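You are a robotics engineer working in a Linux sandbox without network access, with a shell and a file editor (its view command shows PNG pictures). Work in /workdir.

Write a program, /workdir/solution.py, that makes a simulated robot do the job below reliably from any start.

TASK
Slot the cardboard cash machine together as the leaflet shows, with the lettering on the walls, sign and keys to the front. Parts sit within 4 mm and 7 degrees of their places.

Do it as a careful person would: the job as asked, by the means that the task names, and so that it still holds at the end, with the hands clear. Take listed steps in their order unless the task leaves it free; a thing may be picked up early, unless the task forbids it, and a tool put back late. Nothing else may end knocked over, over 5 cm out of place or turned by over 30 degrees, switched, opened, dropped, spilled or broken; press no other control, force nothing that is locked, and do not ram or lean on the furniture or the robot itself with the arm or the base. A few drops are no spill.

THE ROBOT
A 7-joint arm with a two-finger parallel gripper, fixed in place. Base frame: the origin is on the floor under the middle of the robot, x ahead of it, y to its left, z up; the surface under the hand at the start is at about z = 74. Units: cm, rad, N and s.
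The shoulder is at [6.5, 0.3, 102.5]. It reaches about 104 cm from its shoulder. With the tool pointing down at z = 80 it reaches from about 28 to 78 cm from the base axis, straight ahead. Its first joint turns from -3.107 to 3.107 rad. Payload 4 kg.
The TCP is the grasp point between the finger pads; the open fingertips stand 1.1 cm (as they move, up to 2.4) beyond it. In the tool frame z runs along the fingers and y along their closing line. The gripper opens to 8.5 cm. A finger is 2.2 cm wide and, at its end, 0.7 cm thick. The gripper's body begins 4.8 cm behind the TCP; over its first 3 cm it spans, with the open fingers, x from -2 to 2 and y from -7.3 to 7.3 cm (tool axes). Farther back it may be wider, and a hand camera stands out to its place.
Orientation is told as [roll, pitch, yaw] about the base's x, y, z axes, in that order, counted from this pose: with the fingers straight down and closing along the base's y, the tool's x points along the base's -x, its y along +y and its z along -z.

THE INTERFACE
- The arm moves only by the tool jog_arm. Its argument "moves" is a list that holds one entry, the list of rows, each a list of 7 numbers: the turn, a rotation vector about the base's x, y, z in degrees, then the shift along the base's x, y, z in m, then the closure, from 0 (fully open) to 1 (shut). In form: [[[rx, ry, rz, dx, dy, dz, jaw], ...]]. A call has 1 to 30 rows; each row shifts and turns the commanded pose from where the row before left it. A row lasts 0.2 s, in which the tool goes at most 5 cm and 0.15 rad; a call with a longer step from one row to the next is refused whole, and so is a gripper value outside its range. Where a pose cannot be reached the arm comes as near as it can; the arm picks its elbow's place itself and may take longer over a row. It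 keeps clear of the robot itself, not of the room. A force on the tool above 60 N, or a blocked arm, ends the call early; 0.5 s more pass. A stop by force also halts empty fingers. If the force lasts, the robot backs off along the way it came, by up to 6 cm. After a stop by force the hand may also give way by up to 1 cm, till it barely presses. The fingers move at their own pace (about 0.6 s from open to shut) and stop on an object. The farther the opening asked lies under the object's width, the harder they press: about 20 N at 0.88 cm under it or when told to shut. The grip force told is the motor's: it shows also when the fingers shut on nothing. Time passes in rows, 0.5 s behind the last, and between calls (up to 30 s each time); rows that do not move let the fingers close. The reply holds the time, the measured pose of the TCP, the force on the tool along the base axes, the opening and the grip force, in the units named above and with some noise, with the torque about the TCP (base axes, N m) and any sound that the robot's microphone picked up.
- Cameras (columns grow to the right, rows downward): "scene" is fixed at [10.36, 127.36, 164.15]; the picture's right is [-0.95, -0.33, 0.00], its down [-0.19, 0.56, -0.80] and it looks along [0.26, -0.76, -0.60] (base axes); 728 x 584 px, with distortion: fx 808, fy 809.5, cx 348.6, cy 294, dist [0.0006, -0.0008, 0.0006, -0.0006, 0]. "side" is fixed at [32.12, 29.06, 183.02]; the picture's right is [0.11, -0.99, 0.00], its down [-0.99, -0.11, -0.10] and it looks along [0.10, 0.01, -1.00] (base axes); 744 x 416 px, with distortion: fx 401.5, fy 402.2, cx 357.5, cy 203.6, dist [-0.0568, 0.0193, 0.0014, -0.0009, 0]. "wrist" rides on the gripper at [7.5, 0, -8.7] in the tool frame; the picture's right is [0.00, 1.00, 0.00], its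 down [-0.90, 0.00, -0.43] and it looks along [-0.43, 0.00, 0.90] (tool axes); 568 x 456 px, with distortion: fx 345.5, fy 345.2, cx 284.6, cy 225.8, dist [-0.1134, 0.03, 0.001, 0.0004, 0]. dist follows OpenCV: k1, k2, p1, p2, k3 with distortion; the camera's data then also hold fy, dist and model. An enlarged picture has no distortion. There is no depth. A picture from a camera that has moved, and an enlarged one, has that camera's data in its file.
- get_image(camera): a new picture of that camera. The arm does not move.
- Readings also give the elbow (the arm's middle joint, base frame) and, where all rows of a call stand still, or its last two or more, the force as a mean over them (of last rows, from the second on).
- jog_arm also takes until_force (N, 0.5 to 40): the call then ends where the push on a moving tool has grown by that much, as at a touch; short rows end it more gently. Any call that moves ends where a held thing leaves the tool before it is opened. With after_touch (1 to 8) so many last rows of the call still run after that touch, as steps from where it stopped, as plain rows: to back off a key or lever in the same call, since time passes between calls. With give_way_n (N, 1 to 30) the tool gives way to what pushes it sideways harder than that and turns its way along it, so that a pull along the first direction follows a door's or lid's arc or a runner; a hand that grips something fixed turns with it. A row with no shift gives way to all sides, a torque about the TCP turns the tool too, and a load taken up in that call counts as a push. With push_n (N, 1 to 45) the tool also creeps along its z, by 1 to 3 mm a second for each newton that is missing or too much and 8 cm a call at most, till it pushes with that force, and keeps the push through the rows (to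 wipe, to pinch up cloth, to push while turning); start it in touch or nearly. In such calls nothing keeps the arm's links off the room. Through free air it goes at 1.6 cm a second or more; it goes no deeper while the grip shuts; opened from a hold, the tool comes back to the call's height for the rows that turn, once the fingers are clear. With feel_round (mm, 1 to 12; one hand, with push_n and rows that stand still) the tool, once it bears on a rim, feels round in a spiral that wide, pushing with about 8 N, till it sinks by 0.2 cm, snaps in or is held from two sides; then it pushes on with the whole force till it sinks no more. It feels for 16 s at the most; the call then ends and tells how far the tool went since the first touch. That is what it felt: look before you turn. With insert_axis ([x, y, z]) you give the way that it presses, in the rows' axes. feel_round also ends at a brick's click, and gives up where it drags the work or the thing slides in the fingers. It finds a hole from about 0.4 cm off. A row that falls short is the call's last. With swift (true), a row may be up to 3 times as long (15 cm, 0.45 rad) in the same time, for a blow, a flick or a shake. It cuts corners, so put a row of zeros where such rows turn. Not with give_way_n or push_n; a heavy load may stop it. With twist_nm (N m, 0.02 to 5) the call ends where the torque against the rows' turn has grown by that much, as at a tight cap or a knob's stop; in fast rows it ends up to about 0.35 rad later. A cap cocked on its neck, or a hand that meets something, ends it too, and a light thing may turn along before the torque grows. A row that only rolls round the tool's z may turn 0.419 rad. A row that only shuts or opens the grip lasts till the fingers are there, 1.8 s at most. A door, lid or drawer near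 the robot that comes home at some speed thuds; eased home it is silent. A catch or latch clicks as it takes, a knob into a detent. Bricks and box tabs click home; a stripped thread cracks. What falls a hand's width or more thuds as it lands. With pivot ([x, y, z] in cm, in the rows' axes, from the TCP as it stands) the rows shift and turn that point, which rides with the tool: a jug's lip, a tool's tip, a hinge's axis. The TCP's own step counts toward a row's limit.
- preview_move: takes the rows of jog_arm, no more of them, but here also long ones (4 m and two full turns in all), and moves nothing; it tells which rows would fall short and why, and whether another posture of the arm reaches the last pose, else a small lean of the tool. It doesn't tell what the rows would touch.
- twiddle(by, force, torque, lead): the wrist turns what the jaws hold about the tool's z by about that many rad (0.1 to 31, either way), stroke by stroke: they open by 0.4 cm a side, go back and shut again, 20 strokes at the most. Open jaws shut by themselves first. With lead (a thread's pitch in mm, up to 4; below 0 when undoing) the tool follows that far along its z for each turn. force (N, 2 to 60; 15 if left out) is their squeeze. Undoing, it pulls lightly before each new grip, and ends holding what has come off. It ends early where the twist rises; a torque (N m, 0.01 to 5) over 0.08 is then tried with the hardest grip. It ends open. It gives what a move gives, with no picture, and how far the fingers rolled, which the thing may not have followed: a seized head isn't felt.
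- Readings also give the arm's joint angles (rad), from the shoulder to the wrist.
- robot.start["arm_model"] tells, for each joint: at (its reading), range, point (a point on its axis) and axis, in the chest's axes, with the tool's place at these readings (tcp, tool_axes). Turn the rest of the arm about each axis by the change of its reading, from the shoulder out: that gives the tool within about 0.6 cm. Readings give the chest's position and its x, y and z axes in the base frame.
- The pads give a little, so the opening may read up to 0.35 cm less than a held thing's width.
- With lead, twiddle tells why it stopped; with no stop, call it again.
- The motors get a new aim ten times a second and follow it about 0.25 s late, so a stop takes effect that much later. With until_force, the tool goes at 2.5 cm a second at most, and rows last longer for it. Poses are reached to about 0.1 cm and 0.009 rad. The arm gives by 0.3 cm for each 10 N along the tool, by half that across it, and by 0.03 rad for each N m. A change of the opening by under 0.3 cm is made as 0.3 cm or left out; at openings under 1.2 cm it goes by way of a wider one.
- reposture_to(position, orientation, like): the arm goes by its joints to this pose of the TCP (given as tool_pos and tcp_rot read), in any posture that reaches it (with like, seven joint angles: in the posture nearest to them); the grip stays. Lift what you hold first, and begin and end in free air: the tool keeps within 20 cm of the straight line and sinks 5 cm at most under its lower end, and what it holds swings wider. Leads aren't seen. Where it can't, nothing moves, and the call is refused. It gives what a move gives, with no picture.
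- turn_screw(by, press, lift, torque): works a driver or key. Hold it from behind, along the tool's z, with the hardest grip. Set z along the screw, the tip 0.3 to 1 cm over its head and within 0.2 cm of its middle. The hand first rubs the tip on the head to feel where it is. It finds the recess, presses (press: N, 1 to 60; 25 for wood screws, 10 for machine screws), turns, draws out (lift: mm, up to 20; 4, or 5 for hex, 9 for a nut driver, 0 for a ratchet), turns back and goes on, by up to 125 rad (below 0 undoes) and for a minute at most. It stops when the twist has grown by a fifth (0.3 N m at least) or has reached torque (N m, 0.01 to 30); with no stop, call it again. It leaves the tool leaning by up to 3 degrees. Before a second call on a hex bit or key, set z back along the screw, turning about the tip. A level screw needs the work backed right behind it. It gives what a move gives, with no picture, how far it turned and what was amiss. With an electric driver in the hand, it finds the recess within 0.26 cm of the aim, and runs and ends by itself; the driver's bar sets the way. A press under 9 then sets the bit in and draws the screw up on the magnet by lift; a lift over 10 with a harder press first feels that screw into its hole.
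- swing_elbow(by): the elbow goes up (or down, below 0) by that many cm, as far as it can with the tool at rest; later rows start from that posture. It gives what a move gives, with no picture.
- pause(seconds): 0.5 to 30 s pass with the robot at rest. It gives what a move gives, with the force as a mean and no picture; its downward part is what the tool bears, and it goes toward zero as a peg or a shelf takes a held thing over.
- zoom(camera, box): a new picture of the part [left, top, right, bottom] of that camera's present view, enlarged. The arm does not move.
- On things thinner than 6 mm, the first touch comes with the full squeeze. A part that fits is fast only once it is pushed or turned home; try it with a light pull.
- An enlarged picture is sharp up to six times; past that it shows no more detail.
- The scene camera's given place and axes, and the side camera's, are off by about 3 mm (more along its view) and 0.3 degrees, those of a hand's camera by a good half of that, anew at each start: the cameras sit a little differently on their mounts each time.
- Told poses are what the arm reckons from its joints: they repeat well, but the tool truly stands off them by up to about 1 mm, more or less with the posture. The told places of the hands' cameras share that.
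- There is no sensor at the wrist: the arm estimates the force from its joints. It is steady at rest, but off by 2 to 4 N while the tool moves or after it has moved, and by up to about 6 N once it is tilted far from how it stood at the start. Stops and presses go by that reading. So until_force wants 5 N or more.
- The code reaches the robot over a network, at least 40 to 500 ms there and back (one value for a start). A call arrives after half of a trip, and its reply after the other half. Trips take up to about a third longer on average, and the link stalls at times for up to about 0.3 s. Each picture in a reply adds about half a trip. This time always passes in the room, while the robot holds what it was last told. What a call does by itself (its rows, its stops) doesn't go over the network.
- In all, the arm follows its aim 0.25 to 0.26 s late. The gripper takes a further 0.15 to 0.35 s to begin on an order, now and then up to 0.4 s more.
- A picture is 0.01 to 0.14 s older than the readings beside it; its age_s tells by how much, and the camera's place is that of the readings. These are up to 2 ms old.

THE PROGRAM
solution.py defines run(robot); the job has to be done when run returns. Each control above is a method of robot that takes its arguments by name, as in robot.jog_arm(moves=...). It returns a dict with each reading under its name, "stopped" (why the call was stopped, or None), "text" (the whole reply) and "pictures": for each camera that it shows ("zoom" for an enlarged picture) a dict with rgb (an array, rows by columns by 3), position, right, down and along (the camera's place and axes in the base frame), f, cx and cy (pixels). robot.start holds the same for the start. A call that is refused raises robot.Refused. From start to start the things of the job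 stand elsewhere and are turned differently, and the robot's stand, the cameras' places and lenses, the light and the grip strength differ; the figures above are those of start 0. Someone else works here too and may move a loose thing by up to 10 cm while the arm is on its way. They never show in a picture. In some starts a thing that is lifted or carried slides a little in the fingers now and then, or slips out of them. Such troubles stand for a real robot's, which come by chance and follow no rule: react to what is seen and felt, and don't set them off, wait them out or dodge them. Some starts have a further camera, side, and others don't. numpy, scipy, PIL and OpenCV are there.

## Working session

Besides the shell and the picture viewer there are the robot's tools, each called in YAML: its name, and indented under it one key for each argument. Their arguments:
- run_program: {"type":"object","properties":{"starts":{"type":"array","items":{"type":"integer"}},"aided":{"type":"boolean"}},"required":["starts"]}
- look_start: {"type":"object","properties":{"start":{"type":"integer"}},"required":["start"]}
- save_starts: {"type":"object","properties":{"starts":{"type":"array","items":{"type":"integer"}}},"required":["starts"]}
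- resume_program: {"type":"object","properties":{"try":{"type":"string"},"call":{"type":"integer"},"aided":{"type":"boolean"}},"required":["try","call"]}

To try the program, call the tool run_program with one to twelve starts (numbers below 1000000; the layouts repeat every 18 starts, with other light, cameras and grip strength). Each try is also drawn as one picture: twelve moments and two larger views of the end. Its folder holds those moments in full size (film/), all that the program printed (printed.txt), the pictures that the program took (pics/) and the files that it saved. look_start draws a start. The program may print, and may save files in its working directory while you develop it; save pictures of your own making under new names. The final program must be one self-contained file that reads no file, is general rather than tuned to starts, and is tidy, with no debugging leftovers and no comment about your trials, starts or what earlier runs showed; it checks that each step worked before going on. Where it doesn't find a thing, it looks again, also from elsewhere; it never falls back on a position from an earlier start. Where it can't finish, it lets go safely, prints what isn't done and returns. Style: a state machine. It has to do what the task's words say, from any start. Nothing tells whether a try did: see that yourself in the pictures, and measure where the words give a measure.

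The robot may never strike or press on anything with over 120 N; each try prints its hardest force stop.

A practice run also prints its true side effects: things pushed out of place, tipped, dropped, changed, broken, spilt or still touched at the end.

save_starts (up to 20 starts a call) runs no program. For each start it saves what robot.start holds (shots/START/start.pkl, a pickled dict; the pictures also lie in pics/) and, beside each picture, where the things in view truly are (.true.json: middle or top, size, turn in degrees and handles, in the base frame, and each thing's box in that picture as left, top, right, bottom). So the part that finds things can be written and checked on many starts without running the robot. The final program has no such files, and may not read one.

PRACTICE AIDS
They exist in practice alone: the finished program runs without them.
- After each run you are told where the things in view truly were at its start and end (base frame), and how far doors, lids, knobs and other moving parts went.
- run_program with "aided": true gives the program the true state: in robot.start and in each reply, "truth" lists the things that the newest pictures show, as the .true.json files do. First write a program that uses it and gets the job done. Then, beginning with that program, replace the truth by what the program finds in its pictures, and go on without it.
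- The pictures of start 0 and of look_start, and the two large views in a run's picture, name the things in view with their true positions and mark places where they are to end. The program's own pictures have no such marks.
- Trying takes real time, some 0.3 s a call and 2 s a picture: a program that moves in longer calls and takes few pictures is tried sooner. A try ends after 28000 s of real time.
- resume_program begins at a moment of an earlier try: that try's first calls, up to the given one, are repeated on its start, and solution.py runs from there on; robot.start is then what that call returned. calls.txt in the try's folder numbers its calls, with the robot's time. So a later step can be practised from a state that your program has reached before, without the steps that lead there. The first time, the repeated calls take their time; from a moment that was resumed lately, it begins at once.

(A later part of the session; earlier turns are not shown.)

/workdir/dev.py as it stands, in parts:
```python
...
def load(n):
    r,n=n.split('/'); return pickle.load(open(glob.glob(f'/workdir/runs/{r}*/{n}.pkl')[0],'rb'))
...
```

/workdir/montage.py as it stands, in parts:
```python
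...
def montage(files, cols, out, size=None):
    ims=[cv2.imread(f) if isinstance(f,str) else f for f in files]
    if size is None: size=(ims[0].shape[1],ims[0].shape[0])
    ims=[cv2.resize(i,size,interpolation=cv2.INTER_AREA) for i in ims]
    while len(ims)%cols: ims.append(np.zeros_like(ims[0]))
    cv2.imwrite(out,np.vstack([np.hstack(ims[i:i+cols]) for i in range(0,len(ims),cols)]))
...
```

```bash
cd /workdir; cat src/c_vision.py; cat lib0.py; cat solution.py
```

```text
# ----------------------------------------------------------------------------
# Pictures, and fitting shapes to their edges
# ----------------------------------------------------------------------------

class View:
    """A picture with its camera. `mount` corrects the camera's told pose."""

    def __init__(self, picture, mount=None, hand=()):
        axes = np.array([picture[k] for k in ('right', 'down', 'along')], float).T
        self.told = pose(picture['position'], Rotation.from_matrix(axes).as_matrix())
        self.T = self.told if mount is None else self.told @ mount
        self.f = np.array([picture['f'], picture.get('fy', picture['f'])])
        self.centre = np.array([picture['cx'], picture['cy']])
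        self.dist = picture.get('dist')
        self.rgb = cv2.GaussianBlur(np.asarray(picture['rgb'], np.float32), (0, 0), 0.7)
        self.size = np.array(self.rgb.shape[1::-1])
        self.hand = list(hand)

    @property
    def eye(self):
        return self.T[:3, 3]

    def project(self, points, T=None):
        p = apply(inv(self.T if T is None else T), points)
        xy = p[..., :2] / np.maximum(p[..., 2:], 1e-3)
        if self.dist is not None:
            k1, k2, p1, p2 = self.dist[:4]
            x, y = xy[..., 0], xy[..., 1]
            r2 = np.minimum(x * x + y * y, 2.0)
            xy = xy * (1 + k1 * r2 + k2 * r2 * r2)[..., None] + np.stack(
                [2 * p1 * x * y + p2 * (r2 + 2 * x * x), p1 * (r2 + 2 * y * y) + 2 * p2 * x * y], -1)
        return xy * self.f + self.centre

    def onto(self, pixels, height):
        """The points at this height that the pixels show."""
        xy = (np.reshape(pixels, (-1, 2)) - self.centre) / self.f
        if self.dist is not None:
            xy = cv2.undistortPoints(xy[:, None], np.eye(3), np.array(self.dist, float))[:, 0]
        rays = np.c_[xy, np.ones(len(xy))] @ self.T[:3, :3].T
        return self.eye + rays * ((height - self.eye[2]) / rays[:, 2:])

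    def shows(self, pixels, margin=3):
        return ((pixels > margin) & (pixels < self.size - 1 - margin)).all(-1)

    def sample(self, pixels, image=None):
        at = np.asarray(pixels, np.float32)
        return cv2.remap(self.rgb if image is None else image, at[..., 0], at[..., 1],
                         cv2.INTER_LINEAR, borderMode=cv2.BORDER_REPLICATE)

    def sees(self, points, bodies):
        """Which points are in the picture and hidden neither by a body nor by the hand."""
        seen = self.shows(self.project(points))
        for shape, T in [*bodies, *self.hand]:
            if seen.any():
                seen[seen] = ~shape.blocks(T, points[seen], self.eye)
        return seen


class Edges:
    """The picture's contrast across each visible edge point of a shape."""

    def __init__(self, view, shape, T, basis, bodies, most):
        self.view = view
        p, along, n1, n2 = shape.edges.transpose(1, 0, 2)
        to_eye = unit(apply(inv(T), view.eye) - p)
        f1, f2 = (n1 * to_eye).sum(1), (n2 * to_eye).sum(1)
        outline = f1 * f2 < 0
        crease = (np.minimum(f1, f2) > 0.12) & ((n1 * n2).sum(1) < 0.75)
        i = np.flatnonzero((outline | crease) & (np.abs((along * to_eye).sum(1)) < 0.97))
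        i = i[view.sees(apply(T, p[i]), [(shape, T), *bodies])]
        if len(i) > most:
            i = i[np.linspace(0, len(i) - 1, most).astype(int)]
        self.points = p[i]
        if not len(i):
            return
        self.pixels = view.project(apply(T, self.points))
        tangent = view.project(apply(T, self.points + 0.1 * along[i])) - self.pixels
        self.normals = unit(tangent[:, ::-1] * [1, -1])
        outward = view.project(apply(T, self.points + 0.05 * (n1 + n2)[i])) - self.pixels
        self.normals *= np.where((outward * self.normals).sum(1) < 0, -1, 1)[:, None]
        self.slopes = np.stack([self.offsets(T @ step(b * 0.05), self.pixels) / 0.05
                                for b in basis.T], 1)
        self.reach = int(np.clip(3 * np.percentile(norm(self.slopes, axis=1), 90), 5, 90))
        line = self.pixels[:, None] + np.arange(-self.reach - 1, self.reach + 2)[:, None] \
            * self.normals[:, None]
        profile = np.mean([view.sample(line + s * tangent[:, None]) for s in (-1, -0.5, 0, 0.5, 1)], 0)
        change = norm(profile[:, 2:] - profile[:, :-2], axis=2)
        self.contrast = change / (profile[:, 1:-1].mean(2) + 60) * view.shows(line[:, 1:-1], 1)
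        self.response = self.contrast / (self.contrast + 0.12)

    def offsets(self, T, pixels):
        return ((self.view.project(apply(T, self.points)) - pixels) * self.normals).sum(1)

    def score(self, trials, blur):
        """The summed response for each trial error of the pose."""
        r = self.response
        if blur > 1:
            r = cv2.GaussianBlur(maximum_filter1d(r, int(blur) | 1, axis=1), (0, 1), blur / 2)
        at = np.clip(np.rint(self.slopes @ trials.T) + self.reach, 0, 2 * self.reach).astype(int)
        return np.take_along_axis(r, at, 1).sum(0)

    def peaks(self, expected, width):
        """The offset and the strength of the best edge near each expected offset."""
        c = self.contrast
        left, mid, right = c[:, :-2], c[:, 1:-1], c[:, 2:]
        at = np.arange(1, 2 * self.reach) - self.reach \
            + 0.5 * (left - right) / np.minimum(left - 2 * mid + right, -1e-6)
        strength = self.response[:, 1:-1] * ((mid >= left) & (mid > right) & (mid > 0.035))
        worth = strength * np.exp(-0.5 * ((at - expected[:, None]) / width) ** 2)
        rows, best = np.arange(len(c)), worth.argmax(1)
        return at[rows, best], worth[rows, best]


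class Fit:
    """A shape's pose, refined from a guess so that its edges meet those in the views.

    basis: the guess's likely errors, in the shape's frame (see spread).
    support: the share of the visible edge points that found an edge.
    doubt: what is left of the basis after the fit.
    """

    def __init__(self, shape, guess, basis, views, bodies=(), most=260):
        self.T, self.support, self.count, self.doubt = guess, 0.0, 0, basis
        self.matches = []
        total = np.zeros(basis.shape[1])
        for scale in (1.0, 0.25, 0.0):
            sets = [Edges(v, shape, self.T, basis * max(scale, 0.05), bodies, most) for v in views]
            sets = [s for s in sets if len(s.points)]
            if not sets:
                return
            u = self.search(sets, total, scale) if scale else np.zeros_like(total)
            u = self.settle(sets, u, total, max(scale, 0.05), basis)
            total += u * max(scale, 0.05)
            self.T = self.T @ step(basis @ u * max(scale, 0.05))

    @staticmethod
    def search(sets, total, scale):
        """Sample poses, ever closer round the best ones."""
        rng = np.random.default_rng(0)
        count = sum(len(s.points) for s in sets)
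        size = np.median(np.concatenate([norm(s.slopes, axis=1) for s in sets]))
        best = np.zeros((1, len(total)))
        for width in (1.2, 0.5, 0.22, 0.1, 0.05):
            trials = best[rng.integers(len(best), size=700)] + width * rng.normal(size=(700, len(total)))
            trials = np.vstack([best, trials])
            score = sum(s.score(trials, 0.4 * width * size) for s in sets) / count
            score -= 0.004 * ((total + scale * trials) ** 2).sum(1)
            best = trials[np.argsort(-score)[:24 if width > 0.2 else 6]]
        return best[0]

    def settle(self, sets, u, total, scale, basis):
        """Weighted least squares on the nearest edges."""
        slopes = np.vstack([s.slopes for s in sets])
        for width in (2.5, 1.8, 1.3, 1.3, 1.3):
            found = [s.peaks(s.slopes @ u, width) for s in sets]
            at, worth = (np.concatenate(v) for v in zip(*found))
            weighted = slopes.T * worth * 0.5
            hessian = weighted @ slopes + scale ** 2 * np.eye(len(u))
            u = np.linalg.solve(hessian, weighted @ at - scale * total)
        self.count, self.support = len(at), np.mean(worth > 0.15)
        self.doubt = basis * scale @ np.linalg.cholesky(np.linalg.inv(hessian))
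        self.matches = [(s.view, s.points, s.pixels + s.normals * a[:, None], s.normals, w)
                        for s, (a, w) in zip(sets, found)]
        return u


def calibrate(sightings, T, pads):
    """The base's pose and the correction of the hand camera's mount.

    sightings: (view, fit) of the base from several sides; pads: (view, fit, tool pose).
    """
    def error(view, fit, body, mount, shift, degrees):
        d = unstep(inv(fit.T) @ view.T @ inv(view.told @ mount) @ body)
        noise = np.hstack([2 * fit.doubt, spread(shift, degrees, pivot=apply(inv(fit.T), view.eye))])
        return np.linalg.solve(np.linalg.cholesky(noise @ noise.T), d)

    def misfit(d):
        body, mount = T @ step(d[:6]), step(d[6:])
        return np.concatenate([*(error(v, f, body, mount, 0.05, 0.06) for v, f in sightings),
                               *(error(v, f, tool, mount, 0.015, 0.1) for v, f, tool in pads),
                               unstep(body)[3:5] / 0.0005, d[6:9] / 0.3, d[9:] / 0.005])

    d = least_squares(misfit, np.zeros(12), loss='soft_l1', f_scale=2, x_scale=[1, 1, 1, .03, .03, .03] * 2).x
    return T @ step(d[:6]), step(d[6:])

import numpy as np, cv2, pickle
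from scipy.spatial.transform import Rotation as Rot
R0=np.diag([-1.,1,-1])
def rpy2R(r): return Rot.from_euler('xyz',r).as_matrix()@R0
class Arm:
    def __init__(s,robot):
        s.r=robot; s.last=robot.start; s.p=np.array(s.last['tool_pos'],float); s.R=rpy2R(s.last['tcp_rot']); s.jaw=0.; s.n=0
    def go(s,p,rpy=None,jaw=None,step=4.0,**kw):
        R=s.R if rpy is None else rpy2R(np.radians(rpy))
        if jaw is not None: s.jaw=jaw
        p=np.array(p,float); d=p-s.p; rv=Rot.from_matrix(R@s.R.T).as_rotvec()
        n=max(1,int(np.ceil(max(np.linalg.norm(d)/step,np.linalg.norm(rv)/0.13))))
        rows=[list(np.degrees(rv)/n)+list(d/100/n)+[s.jaw]]*n
        for i in range(0,n,30):
            s.last=s.r.jog_arm(moves=[[list(map(float,r)) for r in rows[i:i+30]]],**kw)
        s.p=p; s.R=R
        print('go',p,rpy,'->',s.last['tool_pos'],s.last['tcp_rot'],s.last['stopped'],list(s.last.get('pictures',{})))
        return s.last
    def save(s,name,pic):
        pickle.dump(pic,open(name+'.pkl','wb')); cv2.imwrite(name+'.png',pic['rgb'][...,::-1])
    def shot(s,name,cam='wrist'):
        r=s.r.get_image(camera=cam); s.save(name,r['pictures'][cam]); return r
    def zoom(s,name,cam,box):
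        r=s.r.zoom(camera=cam,box=box); s.save(name,r['pictures']['zoom']); return r
import numpy as np
from scipy.spatial.transform import Rotation as Rot
class Kin:
    def __init__(s,start):
        m=start['arm_model']; s.at=np.array(m['at']); s.rng=np.array(m['range'])
        C=np.array(start['chest axes']).T; c=np.array(start['chest position'])
        s.pt=np.array(m['point'])@C.T+c; s.ax=np.array(m['axis'])@C.T; s.ax/=np.linalg.norm(s.ax,axis=1)[:,None]
        s.tcp=C@np.array(m['tcp'])+c; s.R=C@np.array(m['tool_axes']).T
    def fk(s,q):
        R=np.eye(3); t=np.zeros(3); P=[]; A=[]
        for i in range(7):
            P.append(R@s.pt[i]+t); A.append(R@s.ax[i])
            Ri=Rot.from_rotvec(s.ax[i]*(q[i]-s.at[i])).as_matrix()
            t=t+R@(s.pt[i]-Ri@s.pt[i]); R=R@Ri
        return R@s.tcp+t,R@s.R,np.array(P),np.array(A)
    def ik(s,p,R,q0,it=100,pull=None):
        q=np.array(q0,float)
        for _ in range(it):
            x,Rx,P,A=s.fk(q)
            e=np.r_[(p-x)/30,Rot.from_matrix(R@Rx.T).as_rotvec()]
            J=np.vstack([np.cross(A,x-P).T/30,A.T])
            Jp=J.T@np.linalg.inv(J@J.T+1e-4*np.eye(6))
            dq=Jp@e
            if pull is not None: dq+=(np.eye(7)-Jp@J)@(pull(q))*0.3
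            dq*=min(1,0.3/np.abs(dq).max())
            q=np.clip(q+dq,s.rng[:,0],s.rng[:,1])
            if np.abs(dq).max()<1e-4:break
        return q,np.linalg.norm(e[:3])*30,np.linalg.norm(e[3:])
def repost(a,p,rpy,q0):
    k=Kin(a.r.start); R=rpy2R(np.radians(rpy)); q,e,_=k.ik(np.array(p,float),R,q0)
    a.last=a.r.reposture_to(position=list(map(float,p)),orientation=list(map(float,np.radians(rpy))),like=list(map(float,q)))
    a.p=np.array(p,float); a.R=R; print('repost',q,a.last['text'])
def project(pic,P):
    d=np.array(P,float)-pic['position']; z=d@pic['along']; x=d@pic['right']/z; y=d@pic['down']/z
    k=pic.get('dist')
    if k is not None:
        r2=x*x+y*y; g=1+k[0]*r2+k[1]*r2*r2
        x,y=x*g+2*k[2]*x*y+k[3]*(r2+2*x*x),y*g+k[2]*(r2+2*y*y)+2*k[3]*x*y
    return np.stack([pic['cx']+pic['f']*x,pic['cy']+pic.get('fy',pic['f'])*y],-1)
def aim(target,dist,tilt,yaw):
    """camera looks at target from dist, with its axis tilted from the vertical by tilt (deg) toward the tool's forward"""
    R=Rot.from_euler('z',yaw,degrees=True).as_matrix()@Rot.from_euler('y',25.5-tilt,degrees=True).as_matrix()@R0
    al=R@np.array([-0.43,0,0.903]); c=np.array(target)-dist*al; p=c-R@np.array([7.5,0,-8.7])
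    return p,Rot.from_matrix(R@R0.T).as_euler('xyz',degrees=True)
def tiles(a,name,pts,half):
    r=a.shot(name); pic=r['pictures']['wrist']
    for i,P in enumerate(pts):
        u,v=project(pic,P); u=np.clip(u,half,568-half); v=np.clip(v,half*.8,456-half*.8)
        a.zoom(f'{name}_z{i}','wrist',[int(u-half),int(v-half*.8),int(u+half),int(v+half*.8)])
def bestq(k,p,R,qnow):
    best=None
    az=np.arctan2(p[1],p[0]-6)
    for e in (0,.5,-.5,1,-1):
      for q7 in (-2,0,2):
        q,ep,er=k.ik(np.array(p,float),R,[az+e*.5,.6,e,1.2,-e*.5,1.2,q7],it=60)
        if ep<.05 and er<.003:
            m=np.minimum(q-k.rng[:,0],k.rng[:,1]-q).min()
            c=np.abs(q-qnow).sum()*.2+abs(q[2])-4*min(m,.3)
            if best is None or c<best[0]: best=(c,q)
    return None if best is None else best[1]
def hop(a,p,rpy):
    k=Kin(a.r.start); R=rpy2R(np.radians(rpy)); q=bestq(k,p,R,np.array(a.last['joint angles']))
    if q is None: print('UNREACHABLE',p,rpy); return False
    try: a.last=a.r.reposture_to(position=list(map(float,p)),orientation=list(map(float,np.radians(rpy))),like=list(map(float,q)))
    except a.r.Refused as e: print('refused',e); return False
    a.p=np.array(p,float); a.R=R; print('hop',np.round(p,1),np.round(rpy),np.round(q,2),a.last['tool_pos'],a.last['joint angles'],a.last['t']); return True
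import numpy as np, cv2, pickle
from scipy.spatial.transform import Rotation as Rot
R0=np.diag([-1.,1,-1])
def rpy2R(r): return Rot.from_euler('xyz',r).as_matrix()@R0
class Arm:
    def __init__(s,robot):
        s.r=robot; s.last=robot.start; s.p=np.array(s.last['tool_pos'],float); s.R=rpy2R(s.last['tcp_rot']); s.jaw=0.; s.n=0
    def go(s,p,rpy=None,jaw=None,step=4.0,**kw):
        R=s.R if rpy is None else rpy2R(np.radians(rpy))
        if jaw is not None: s.jaw=jaw
        p=np.array(p,float); d=p-s.p; rv=Rot.from_matrix(R@s.R.T).as_rotvec()
        n=max(1,int(np.ceil(max(np.linalg.norm(d)/step,np.linalg.norm(rv)/0.13))))
        rows=[list(np.degrees(rv)/n)+list(d/100/n)+[s.jaw]]*n
        for i in range(0,n,30):
            s.last=s.r.jog_arm(moves=[[list(map(float,r)) for r in rows[i:i+30]]],**kw)
        s.p=p; s.R=R
        print('go',p,rpy,'->',s.last['tool_pos'],s.last['tcp_rot'],s.last['stopped'],list(s.last.get('pictures',{})))
        return s.last
    def save(s,name,pic):
        pickle.dump(pic,open(name+'.pkl','wb')); cv2.imwrite(name+'.png',pic['rgb'][...,::-1])
    def shot(s,name,cam='wrist'):
        r=s.r.get_image(camera=cam); s.save(name,r['pictures'][cam]); return r
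    def zoom(s,name,cam,box):
        r=s.r.zoom(camera=cam,box=box); s.save(name,r['pictures']['zoom']); return r
import numpy as np
from scipy.spatial.transform import Rotation as Rot
class Kin:
    def __init__(s,start):
        m=start['arm_model']; s.at=np.array(m['at']); s.rng=np.array(m['range'])
        C=np.array(start['chest axes']).T; c=np.array(start['chest position'])
        s.pt=np.array(m['point'])@C.T+c; s.ax=np.array(m['axis'])@C.T; s.ax/=np.linalg.norm(s.ax,axis=1)[:,None]
        s.tcp=C@np.array(m['tcp'])+c; s.R=C@np.array(m['tool_axes']).T
    def fk(s,q):
        R=np.eye(3); t=np.zeros(3); P=[]; A=[]
        for i in range(7):
            P.append(R@s.pt[i]+t); A.append(R@s.ax[i])
            Ri=Rot.from_rotvec(s.ax[i]*(q[i]-s.at[i])).as_matrix()
            t=t+R@(s.pt[i]-Ri@s.pt[i]); R=R@Ri
        return R@s.tcp+t,R@s.R,np.array(P),np.array(A)
    def ik(s,p,R,q0,it=100,pull=None):
        q=np.array(q0,float)
        for _ in range(it):
            x,Rx,P,A=s.fk(q)
            e=np.r_[(p-x)/30,Rot.from_matrix(R@Rx.T).as_rotvec()]
            J=np.vstack([np.cross(A,x-P).T/30,A.T])
            Jp=J.T@np.linalg.inv(J@J.T+1e-4*np.eye(6))
            dq=Jp@e
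            if pull is not None: dq+=(np.eye(7)-Jp@J)@(pull(q))*0.3
            dq*=min(1,0.3/np.abs(dq).max())
            q=np.clip(q+dq,s.rng[:,0],s.rng[:,1])
            if np.abs(dq).max()<1e-4:break
        return q,np.linalg.norm(e[:3])*30,np.linalg.norm(e[3:])
def repost(a,p,rpy,q0):
    k=Kin(a.r.start); R=rpy2R(np.radians(rpy)); q,e,_=k.ik(np.array(p,float),R,q0)
    a.last=a.r.reposture_to(position=list(map(float,p)),orientation=list(map(float,np.radians(rpy))),like=list(map(float,q)))
    a.p=np.array(p,float); a.R=R; print('repost',q,a.last['text'])
def project(pic,P):
    d=np.array(P,float)-pic['position']; z=d@pic['along']; x=d@pic['right']/z; y=d@pic['down']/z
    k=pic.get('dist')
    if k is not None:
        r2=x*x+y*y; g=1+k[0]*r2+k[1]*r2*r2
        x,y=x*g+2*k[2]*x*y+k[3]*(r2+2*x*x),y*g+k[2]*(r2+2*y*y)+2*k[3]*x*y
    return np.stack([pic['cx']+pic['f']*x,pic['cy']+pic.get('fy',pic['f'])*y],-1)
def aim(target,dist,tilt,yaw):
    """camera looks at target from dist, with its axis tilted from the vertical by tilt (deg) toward the tool's forward"""
    R=Rot.from_euler('z',yaw,degrees=True).as_matrix()@Rot.from_euler('y',25.5-tilt,degrees=True).as_matrix()@R0
    al=R@np.array([-0.43,0,0.903]); c=np.array(target)-dist*al; p=c-R@np.array([7.5,0,-8.7])
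    return p,Rot.from_matrix(R@R0.T).as_euler('xyz',degrees=True)
def tiles(a,name,pts,half):
    r=a.shot(name); pic=r['pictures']['wrist']
    for i,P in enumerate(pts):
        u,v=project(pic,P); u=np.clip(u,half,568-half); v=np.clip(v,half*.8,456-half*.8)
        a.zoom(f'{name}_z{i}','wrist',[int(u-half),int(v-half*.8),int(u+half),int(v+half*.8)])
def bestq(k,p,R,qnow):
    best=None
    az=np.arctan2(p[1],p[0]-6)
    for e in (0,.5,-.5,1,-1):
      for q7 in (-2,0,2):
        q,ep,er=k.ik(np.array(p,float),R,[az+e*.5,.6,e,1.2,-e*.5,1.2,q7],it=60)
        if ep<.05 and er<.003:
            m=np.minimum(q-k.rng[:,0],k.rng[:,1]-q).min()
            c=np.abs(q-qnow).sum()*.2+abs(q[2])-4*min(m,.3)
            if best is None or c<best[0]: best=(c,q)
    return None if best is None else best[1]
def hop(a,p,rpy):
    k=Kin(a.r.start); R=rpy2R(np.radians(rpy)); q=bestq(k,p,R,np.array(a.last['joint angles']))
    if q is None: print('UNREACHABLE',p,rpy); return False
    try: a.last=a.r.reposture_to(position=list(map(float,p)),orientation=list(map(float,np.radians(rpy))),like=list(map(float,q)))
    except a.r.Refused as e: print('refused',e); return False
    a.p=np.array(p,float); a.R=R; print('hop',np.round(p,1),np.round(rpy),np.round(q,2),a.last['tool_pos'],a.last['joint angles'],a.last['t']); return True
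def run(robot):
    a=Arm(robot)
    a.go([44,0,112])
    c=robot.start['pictures']['scene']; p=np.array([45,28,105.])
    al=p+[0,0,8]-c['position']; al/=np.linalg.norm(al); z=np.array([0,0,-1.]); z-=al*(al@z); z/=np.linalg.norm(z)
    def sc(name):
        u,v=project(c,a.p-a.R[:,2]*9); a.zoom(name,'scene',[int(u-130),int(v-110),int(u+130),int(v+110)]); pickle.dump((a.p,a.R,a.last),open(name+'_p.pkl','wb'))
    for n,R in (('y',np.c_[np.cross(al,z),al,z]),('x',np.c_[al,np.cross(z,al),z])):
        if hop(a,p,Rot.from_matrix(R@R0.T).as_euler('xyz',degrees=True)):
            a.go(a.p,jaw=0); sc('sc_'+n+'0'); a.go(a.p,jaw=.75); sc('sc_'+n+'1')
```

View /workdir/start0/pics/000_scene.png

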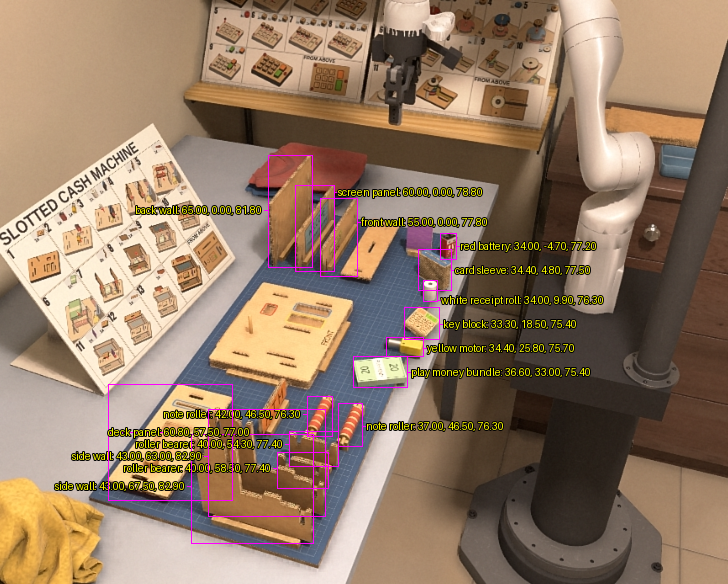

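```bash
cd /workdir; ls runs runs/*; cat shots/1/pics/000_scene.true.json | head -c 2500; python3 -c "
import pickle
s=pickle.load(open('shots/1/start.pkl','rb'))
print(s.keys()); print(s['arm_model']); print(s['text'])"
```

```text
runs:
002_start0
003_start0
004_start0
005_start0
006_start0
007_start0
008_start0
009_start0

runs/002_start0:
calls.txt
film
film.png
leaf_scene.pkl
leaf_scene.png
leaf_w.pkl
leaf_w.png
leaf_z0.pkl
leaf_z0.png
leaf_z1.pkl
leaf_z1.png
leaf_z2.pkl
leaf_z2.png
leaf_z3.pkl
leaf_z3.png
pics
printed.txt
solution.py

runs/003_start0:
calls.txt
film
film.png
leaf_w.pkl
leaf_w.png
pics
printed.txt
solution.py

runs/004_start0:
calls.txt
cell01.pkl
cell01.png
cell02.pkl
cell02.png
cell03.pkl
cell03.png
cell04.pkl
cell04.png
cell05.pkl
cell05.png
cell06.pkl
cell06.png
cell07.pkl
cell07.png
cell08.pkl
cell08.png
cell09.pkl
cell09.png
cell10.pkl
cell10.png
cell11.pkl
cell11.png
cell12.pkl
cell12.png
cell13.pkl
cell13.png
cell14.pkl
cell14.png
cell15.pkl
cell15.png
film
film.png
pics
printed.txt
solution.py

runs/005_start0:
base.pkl
base.png
base_z0.pkl
base_z0.png
base_z1.pkl
base_z1.png
base_z2.pkl
base_z2.png
base_z3.pkl
base_z3.png
base_z4.pkl
base_z4.png
bear.pkl
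bear.png
bear_z0.pkl
bear_z0.png
bear_z1.pkl
bear_z1.png
bear_z2.pkl
bear_z2.png
calls.txt
deck.pkl
deck.png
deck_z0.pkl
deck_z0.png
deck_z1.pkl
deck_z1.png
film
film.png
pics
printed.txt
roll.pkl
roll.png
roll_z0.pkl
roll_z0.png
roll_z1.pkl
roll_z1.png
roll_z2.pkl
roll_z2.png
roof.pkl
roof.png
roof_z0.pkl
roof_z0.png
roof_z1.pkl
roof_z1.png
roof_z2.pkl
roof_z2.png
sign.pkl
sign.png
sign_z0.pkl
sign_z0.png
sign_z1.pkl
sign_z1.png
solution.py
walls.pkl
walls.png
walls_z0.pkl
walls_z0.png
walls_z1.pkl
walls_z1.png
walls_z2.pkl
walls_z2.png
walls_z3.pkl
walls_z3.png

runs/006_start0:
bear.pkl
bear.png
bear_z0.pkl
bear_z0.png
bear_z1.pkl
bear_z1.png
bear_z2.pkl
bear_z2.png
bear_z3.pkl
bear_z3.png
calls.txt
deck.pkl
deck.png
deck2.pkl
deck2.png
deck2_z0.pkl
deck2_z0.png
deck2_z1.pkl
deck2_z1.png
deck_z0.pkl
deck_z0.png
deck_z1.pkl
deck_z1.png
film
film.png
loose.pkl
loose.png
loose2.pkl
loose2.png
loose2_z0.pkl
loose2_z0.png
loose2_z1.pkl
loose2_z1.png
loose_z0.pkl
loose_z0.png
loose_z1.pkl
loose_z1.png
loose_z2.pkl
loose_z2.png
loose_z3.pkl
loose_z3.png
pics
printed.txt
roll.pkl
roll.png
roll_z0.pkl
roll_z0.png
roll_z1.pkl
roll_z1.png
roll_z2.pkl
roll_z2.png
sc_deck.pkl
sc_deck.png
sc_side.pkl
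sc_side.png
side.pkl
side.png
side_z0.pkl
side_z0.png
side_z1.pkl
side_z1.png
side_z2.pkl
side_z2.png
side_z3.pkl
side_z3.png
sign.pkl
sign.png
sign_z0.pkl
sign_z0.png
sign_z1.pkl
sign_z1.png
solution.py
top.pkl
top.png
top_z0.pkl
top_z0.png
top_z1.pkl
top_z1.png
top_z2.pkl
top_z2.png

runs/007_start0:
calls.txt
f0.pkl
f0.png
f0_l.pkl
f0_l.png
f0_r.pkl
f0_r.png
f1.pkl
f1.png
film
film.png
pics
printed.txt
sc_0.pkl
sc_0.png
solution.py

runs/008_start0:
calls.txt
f0.pkl
f0.png
f0_l.pkl
f0_l.png
f0_r.pkl
f0_r.png
f1.pkl
f1.png
f2.pkl
f2.png
f3.pkl
f3.png
f4.pkl
f4.png
f5.pkl
f5.png
f5_z.pkl
f5_z.png
film
film.png
pics
printed.txt
sc_0.pkl
sc_0.png
sc_1.pkl
sc_1.png
sc_2.pkl
sc_2.png
sc_3.pkl
sc_3.png
solution.py

runs/009_start0:
calls.txt
film
film.png
pics
printed.txt
sc_x0.pkl
sc_x0.png
sc_x0_p.pkl
sc_x1.pkl
sc_x1.png
sc_x1_p.pkl
sc_y0.pkl
sc_y0.png
sc_y0_p.pkl
sc_y1.pkl
sc_y1.png
sc_y1_p.pkl
solution.py
{"time_s": 0.0, "things": [{"name": "yellow motor", "centre": [37.4, 16.1, 75.7], "size": [6.2, 2.2, 1.9], "yaw": 36.0, "tilt": 0, "foot_top_z": [74.8, 76.7], "box": [273, 339, 300, 381]}, {"name": "red battery", "centre": [41.9, -16.4, 74.8], "size": [2.6, 1.7, 4.8], "yaw": 25.0, "tilt": 90, "foot_top_z": [74.0, 75.7], "box": [451, 489, 496, 528]}, {"name": "card sleeve", "centre": [39.5, 2.5, 77.5], "size": [1.8, 6.2, 5.4], "yaw": -90.0, "tilt": 0, "foot_top_z": [74.8, 80.2], "box": [336, 377, 382, 434]}, {"name": "white receipt roll", "centre": [36.6, 7.9, 76.3], "size": [2.4, 2.4, 3.0], "yaw": 62.0, "tilt": 0, "foot_top_z": [74.8, 77.8], "box": [307, 382, 326, 410]}, {"name": "roller bearer", "centre": [40.0, 58.5, 77.4], "size": [7.2, 5.2, 0.6], "yaw": 0.0, "tilt": 90, "foot_top_z": [74.8, 79.9], "box": [138, 182, 181, 217]}, {"name": "roller bearer", "centre": [40.0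, 54.3, 77.4], "size": [7.2, 5.2, 0.6], "yaw": 0.0, "tilt": 90, "foot_top_z": [74.8, 79.9], "box": [149, 193, 193, 229]}, {"name": "note roller", "centre": [37.0, 46.5, 76.3], "size": [1.8, 1.8, 8.8], "yaw": 0.0, "tilt": 90, "foot_top_z": [75.4, 77.2], "box": [165, 233, 195, 264]}, {"name": "note roller", "centre": [42.0, 46.5, 76.3], "size": [1.8, 1.8, 8.8], "yaw": 0.0, "tilt": 90, "foot_top_z": [75.4, 77.2], "box": [191, 222, 221, 251]}, {"name": "play money bundle", "centre": [36.8, 36.2, 75.4], "size": [5.2, 8.0, 1.2], "yaw": -88.0, "tilt": 0, "foot_top_z": [74.8, 76.0], "box": [180, 265, 242, 309]}, {"name": "side wall", "centre": [43.0, 67.5, 82.9], "size": [15.6, 16.2, 0.6], "yaw": 0.0, "tilt": 90, "foot_top_z": [74.8, 90.9], "box": [106, 119, 167, 196]}, {"name": "side wall", "centre": [43.0, 63.0, 82.9], "size": [15.6, 16.2, 0.6], "yaw": 0.0, "tilt": 90, "foot_top_z": [74.8, 90.9], "box": [118, 127, 201, 208]}, {"name": "front wall", "centre": [55.0, 0.0, 77.8], "size": [20.4, 6.0, 0.6], "yaw": -90.0, "tilt": 90, "foot_top_z": [74.8, 80.8], "box": [405, 301, 518, 419]}, {"name": "back wall", "centre": [65.0, 0.0, 81.8], "size": [20.4, 14.0, 0.6], "yaw": -90.0, "tilt": 90, "foot_top_z": [74.8, 88.8], "box": [454, 230, 583, 382]}, {"name": "screen panel", "centre": [60.0, 0.0, 78.8], "size": [20.4, 8.0, 0.6], "yaw": -90.0, "tilt": 90, "foot_top_z": [74.8, 82.8], "box": [429, 276, 548, 400]}, {"name": "deck panel", "centre": [60.8, 57.5, 77.0], "size": [20.4, 9.3, 2.1], "yaw": -90.0, "tilt": 0, "foot_top_z": [76.0, 78.1], "box": [224, 136, 314, 204]}, {"name": "key block", "centre": dict_keys(['stopped', 'text', 't', 'tool_pos', 'tcp_rot', 'contact_force', 'torque', 'gripper_width', 'grip_force', 'joint angles', 'elbow', 'chest position', 'chest axes', 'pictures',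 'arm_model'])
{'at': [0.78365, 0.30892, -0.02531, 1.67255, 0.0089, 1.1575, 2.33228], 'range': [[-3.05433, 3.05433], [-2.19911, 2.19911], [-3.05433, 3.05433], [0.03491, 2.53073], [-3.05433, 3.05433], [-2.04204, 2.04204], [-3.05433, 3.05433]], 'point': [[6.0, 0.0, -12.84], [6.38, -0.38, 0.0], [11.36, 3.68, 20.04], [15.43, 8.64, 40.09], [28.13, 22.93, 31.78], [34.8, 29.99, 27.55], [34.83, 30.03, 10.8]], 'axis': [[0.0, 0.0, 1.0], [-0.7059, 0.7083, 0.0], [-0.2153, -0.2146, -0.9527], [-0.7228, 0.691, 0.0077], [-0.6314, -0.6648, 0.3991], [-0.7253, 0.6885, -0.0005], [-0.0022, -0.0016, 1.0]], 'slides': [False, False, False, False, False, False, False], 'tcp': [34.86, 30.05, -3.4], 'tool_axes': [[-1.0, -0.0022, -0.0022], [-0.0022, 1.0, 0.0016], [0.0022, 0.0016, -1.0]]}
t: 0.0
tool_pos: [34.87, 30.03, 99.1]
tcp_rot: [0.002, -0.002, 0.002]
contact_force: [0.0, 0.0, 0.0]
torque: [0.0, 0.0, 0.0]
gripper_width: 8.51
grip_force: 0.0
joint angles: [0.784, 0.309, -0.026, 1.672, 0.009, 1.157, 2.332]
elbow: [15.39, 8.6, 142.61]
chest position: [0.0, 0.0, 102.49]
chest axes: [[1.0, 0.0, 0.0], [0.0, 1.0, 0.0], [0.0, 0.0, 1.0]]
```

```bash
cd /workdir; python3 -c "
from montage import montage
montage(['runs/004_start0/cell%02d.png'%i for i in (2,3,4,5,6,7,8,9,10,11,13,14)],4,'v/cells.png',(480,384))
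montage(['runs/006_start0/%s.png'%i for i in ('loose','loose_z0','loose_z1','loose_z2','loose_z3','loose2','loose2_z0','loose2_z1')],4,'v/loose.png',(480,384))
"; cat montage.py; cat runs/009_start0/calls.txt
```

```text
import sys, cv2, numpy as np
def montage(files, cols, out, size=None):
    ims=[cv2.imread(f) if isinstance(f,str) else f for f in files]
    if size is None: size=(ims[0].shape[1],ims[0].shape[0])
    ims=[cv2.resize(i,size,interpolation=cv2.INTER_AREA) for i in ims]
    while len(ims)%cols: ims.append(np.zeros_like(ims[0]))
    cv2.imwrite(out,np.vstack([np.hstack(ims[i:i+cols]) for i in range(0,len(ims),cols)]))
if __name__=='__main__':
    montage(sys.argv[3:],int(sys.argv[2]),sys.argv[1])
1 1.0 s jog_arm
2 8.4 s reposture_to
3 9.2 s jog_arm
4 9.3 s zoom
5 10.7 s jog_arm
6 10.7 s zoom
7 16.2 s reposture_to
8 17.8 s jog_arm
9 17.9 s zoom
10 19.3 s jog_arm
11 19.4 s zoom
```

View /workdir/v/cells.png

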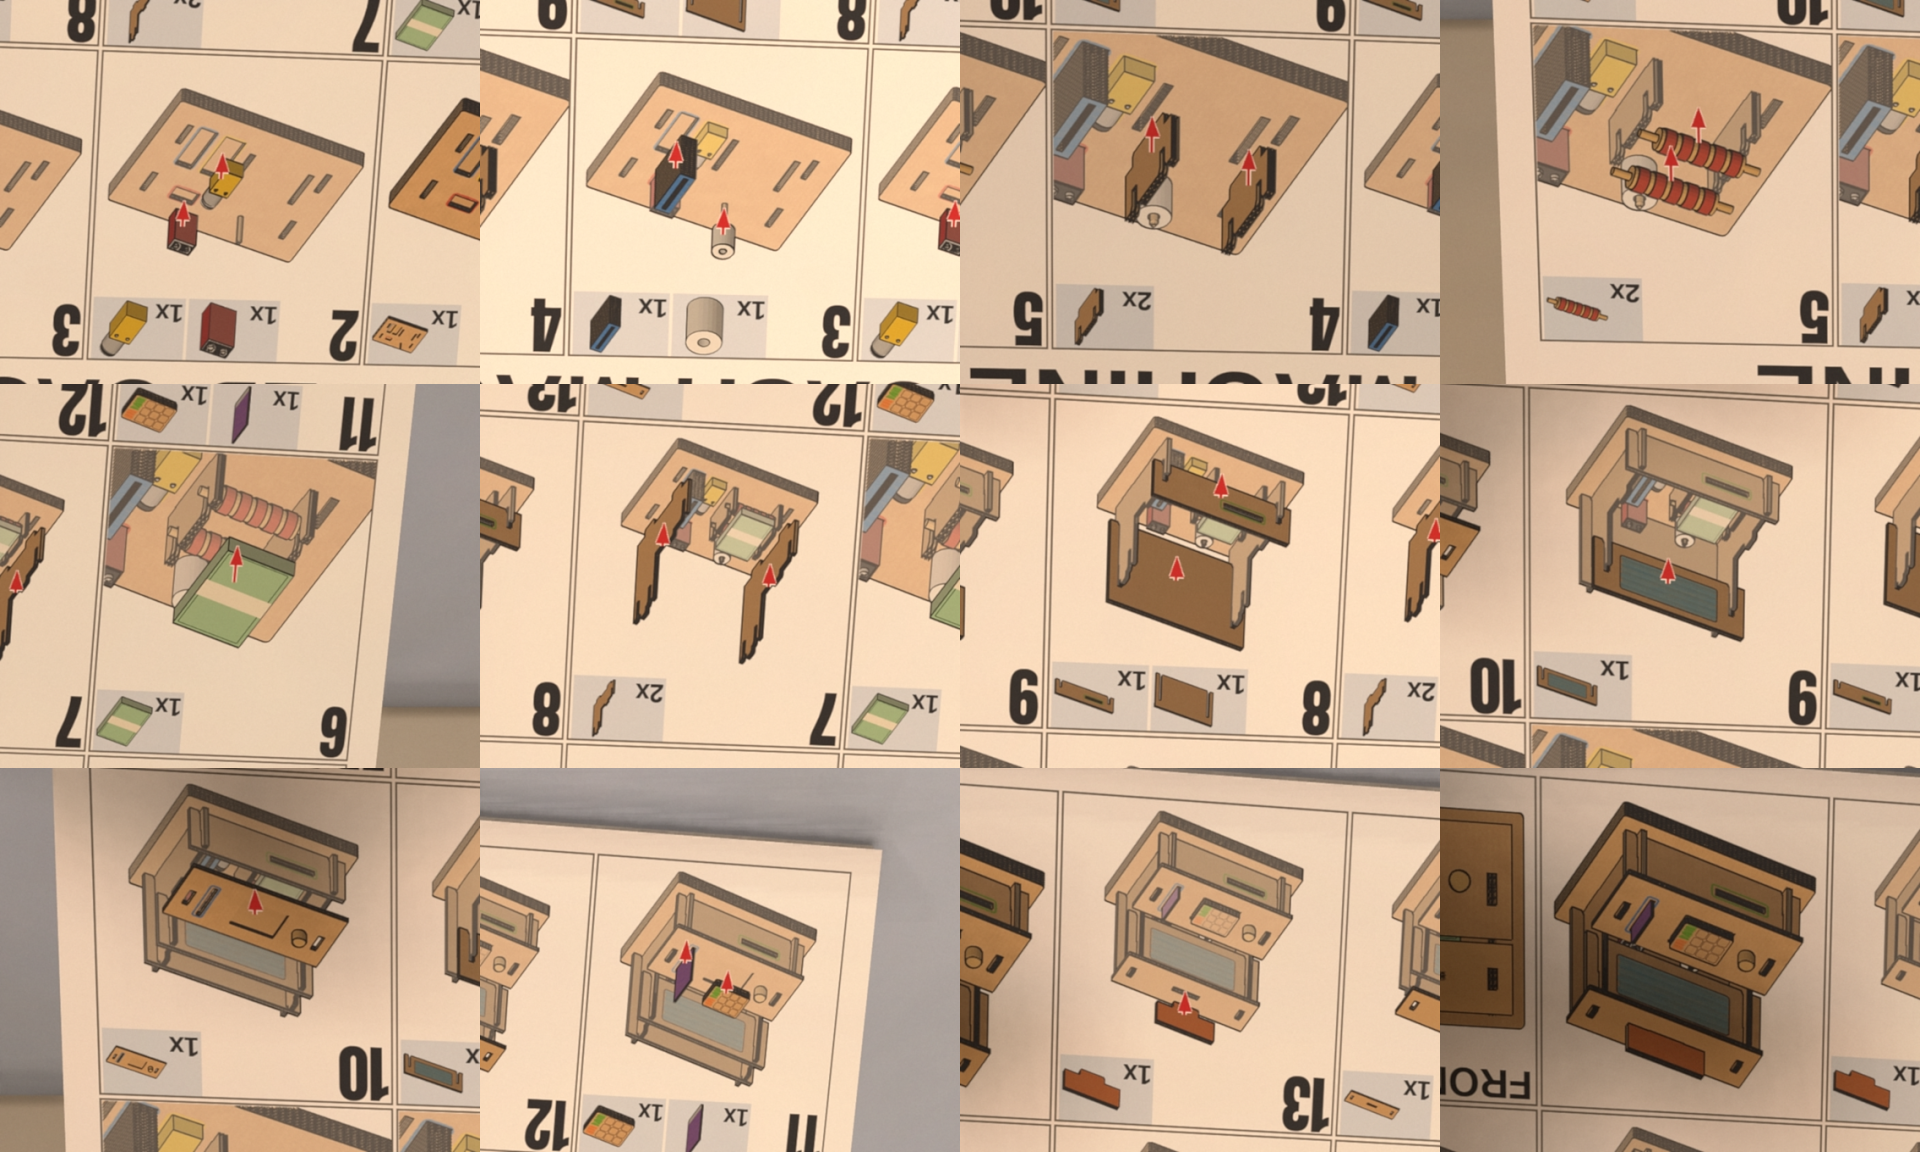

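View /workdir/v/loose.png

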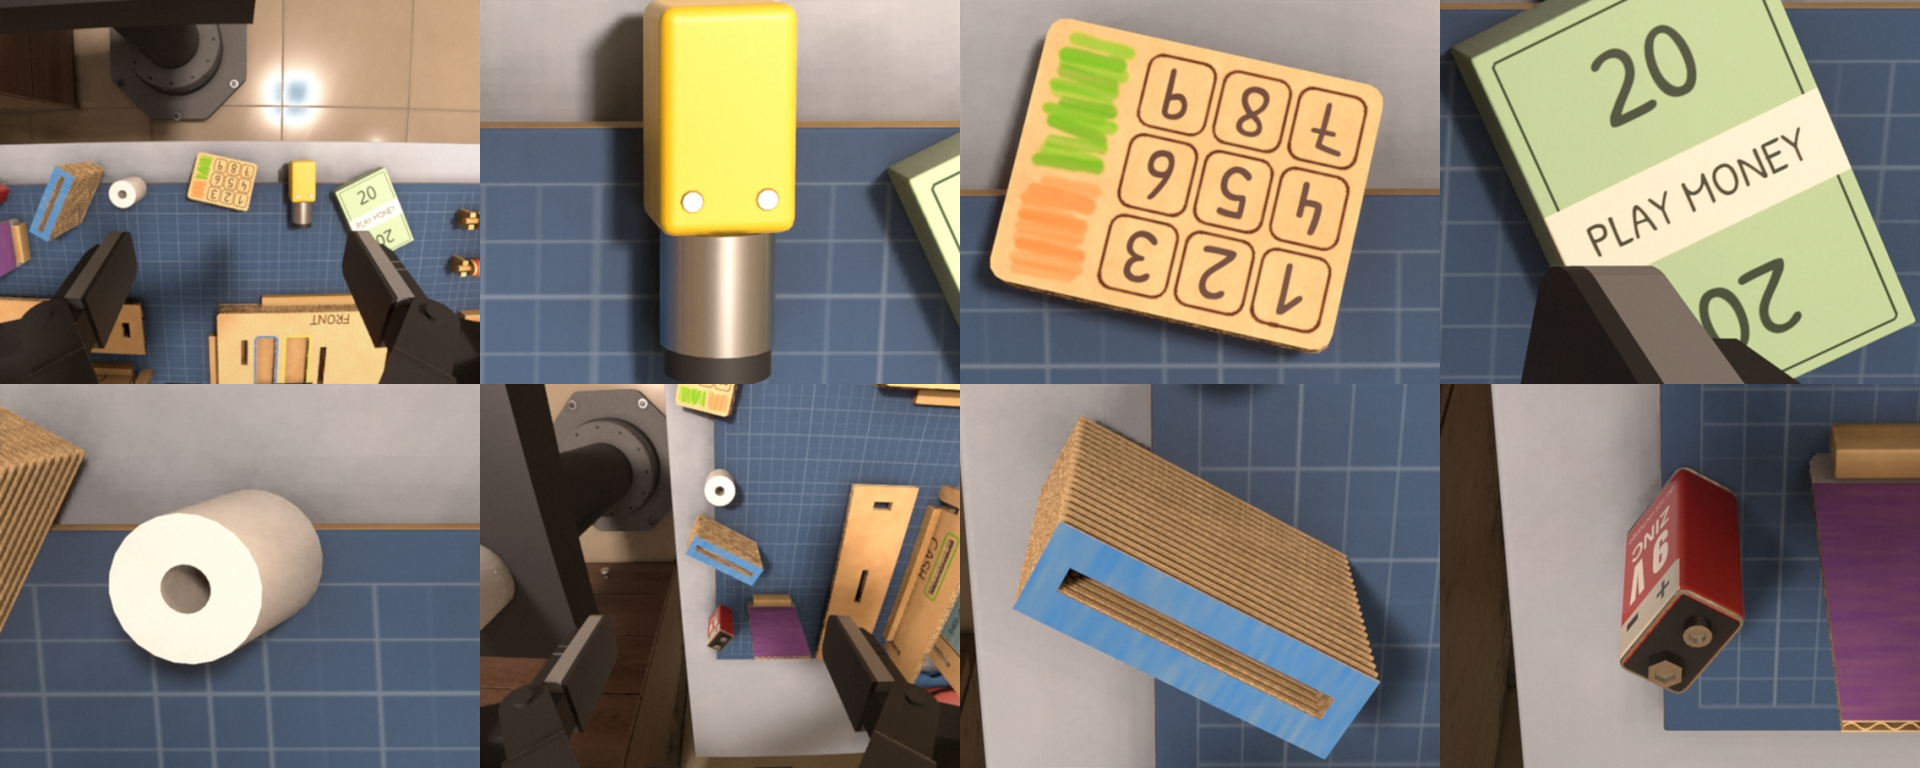

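```bash
cd /workdir; python3 -c "
import cv2
for i in (6,7):
    im=cv2.imread('runs/004_start0/cell%02d.png'%i); print(im.shape)
    im=cv2.rotate(im,cv2.ROTATE_180)
    if i==6: c=im[130:400,110:450]
    else: c=im[110:400,150:440]
    c=cv2.resize(c,None,fx=4,fy=4,interpolation=cv2.INTER_CUBIC)
    cv2.imwrite('v/c%d.png'%i,c)
"
```

```text
(453, 568, 3)
(453, 568, 3)
```

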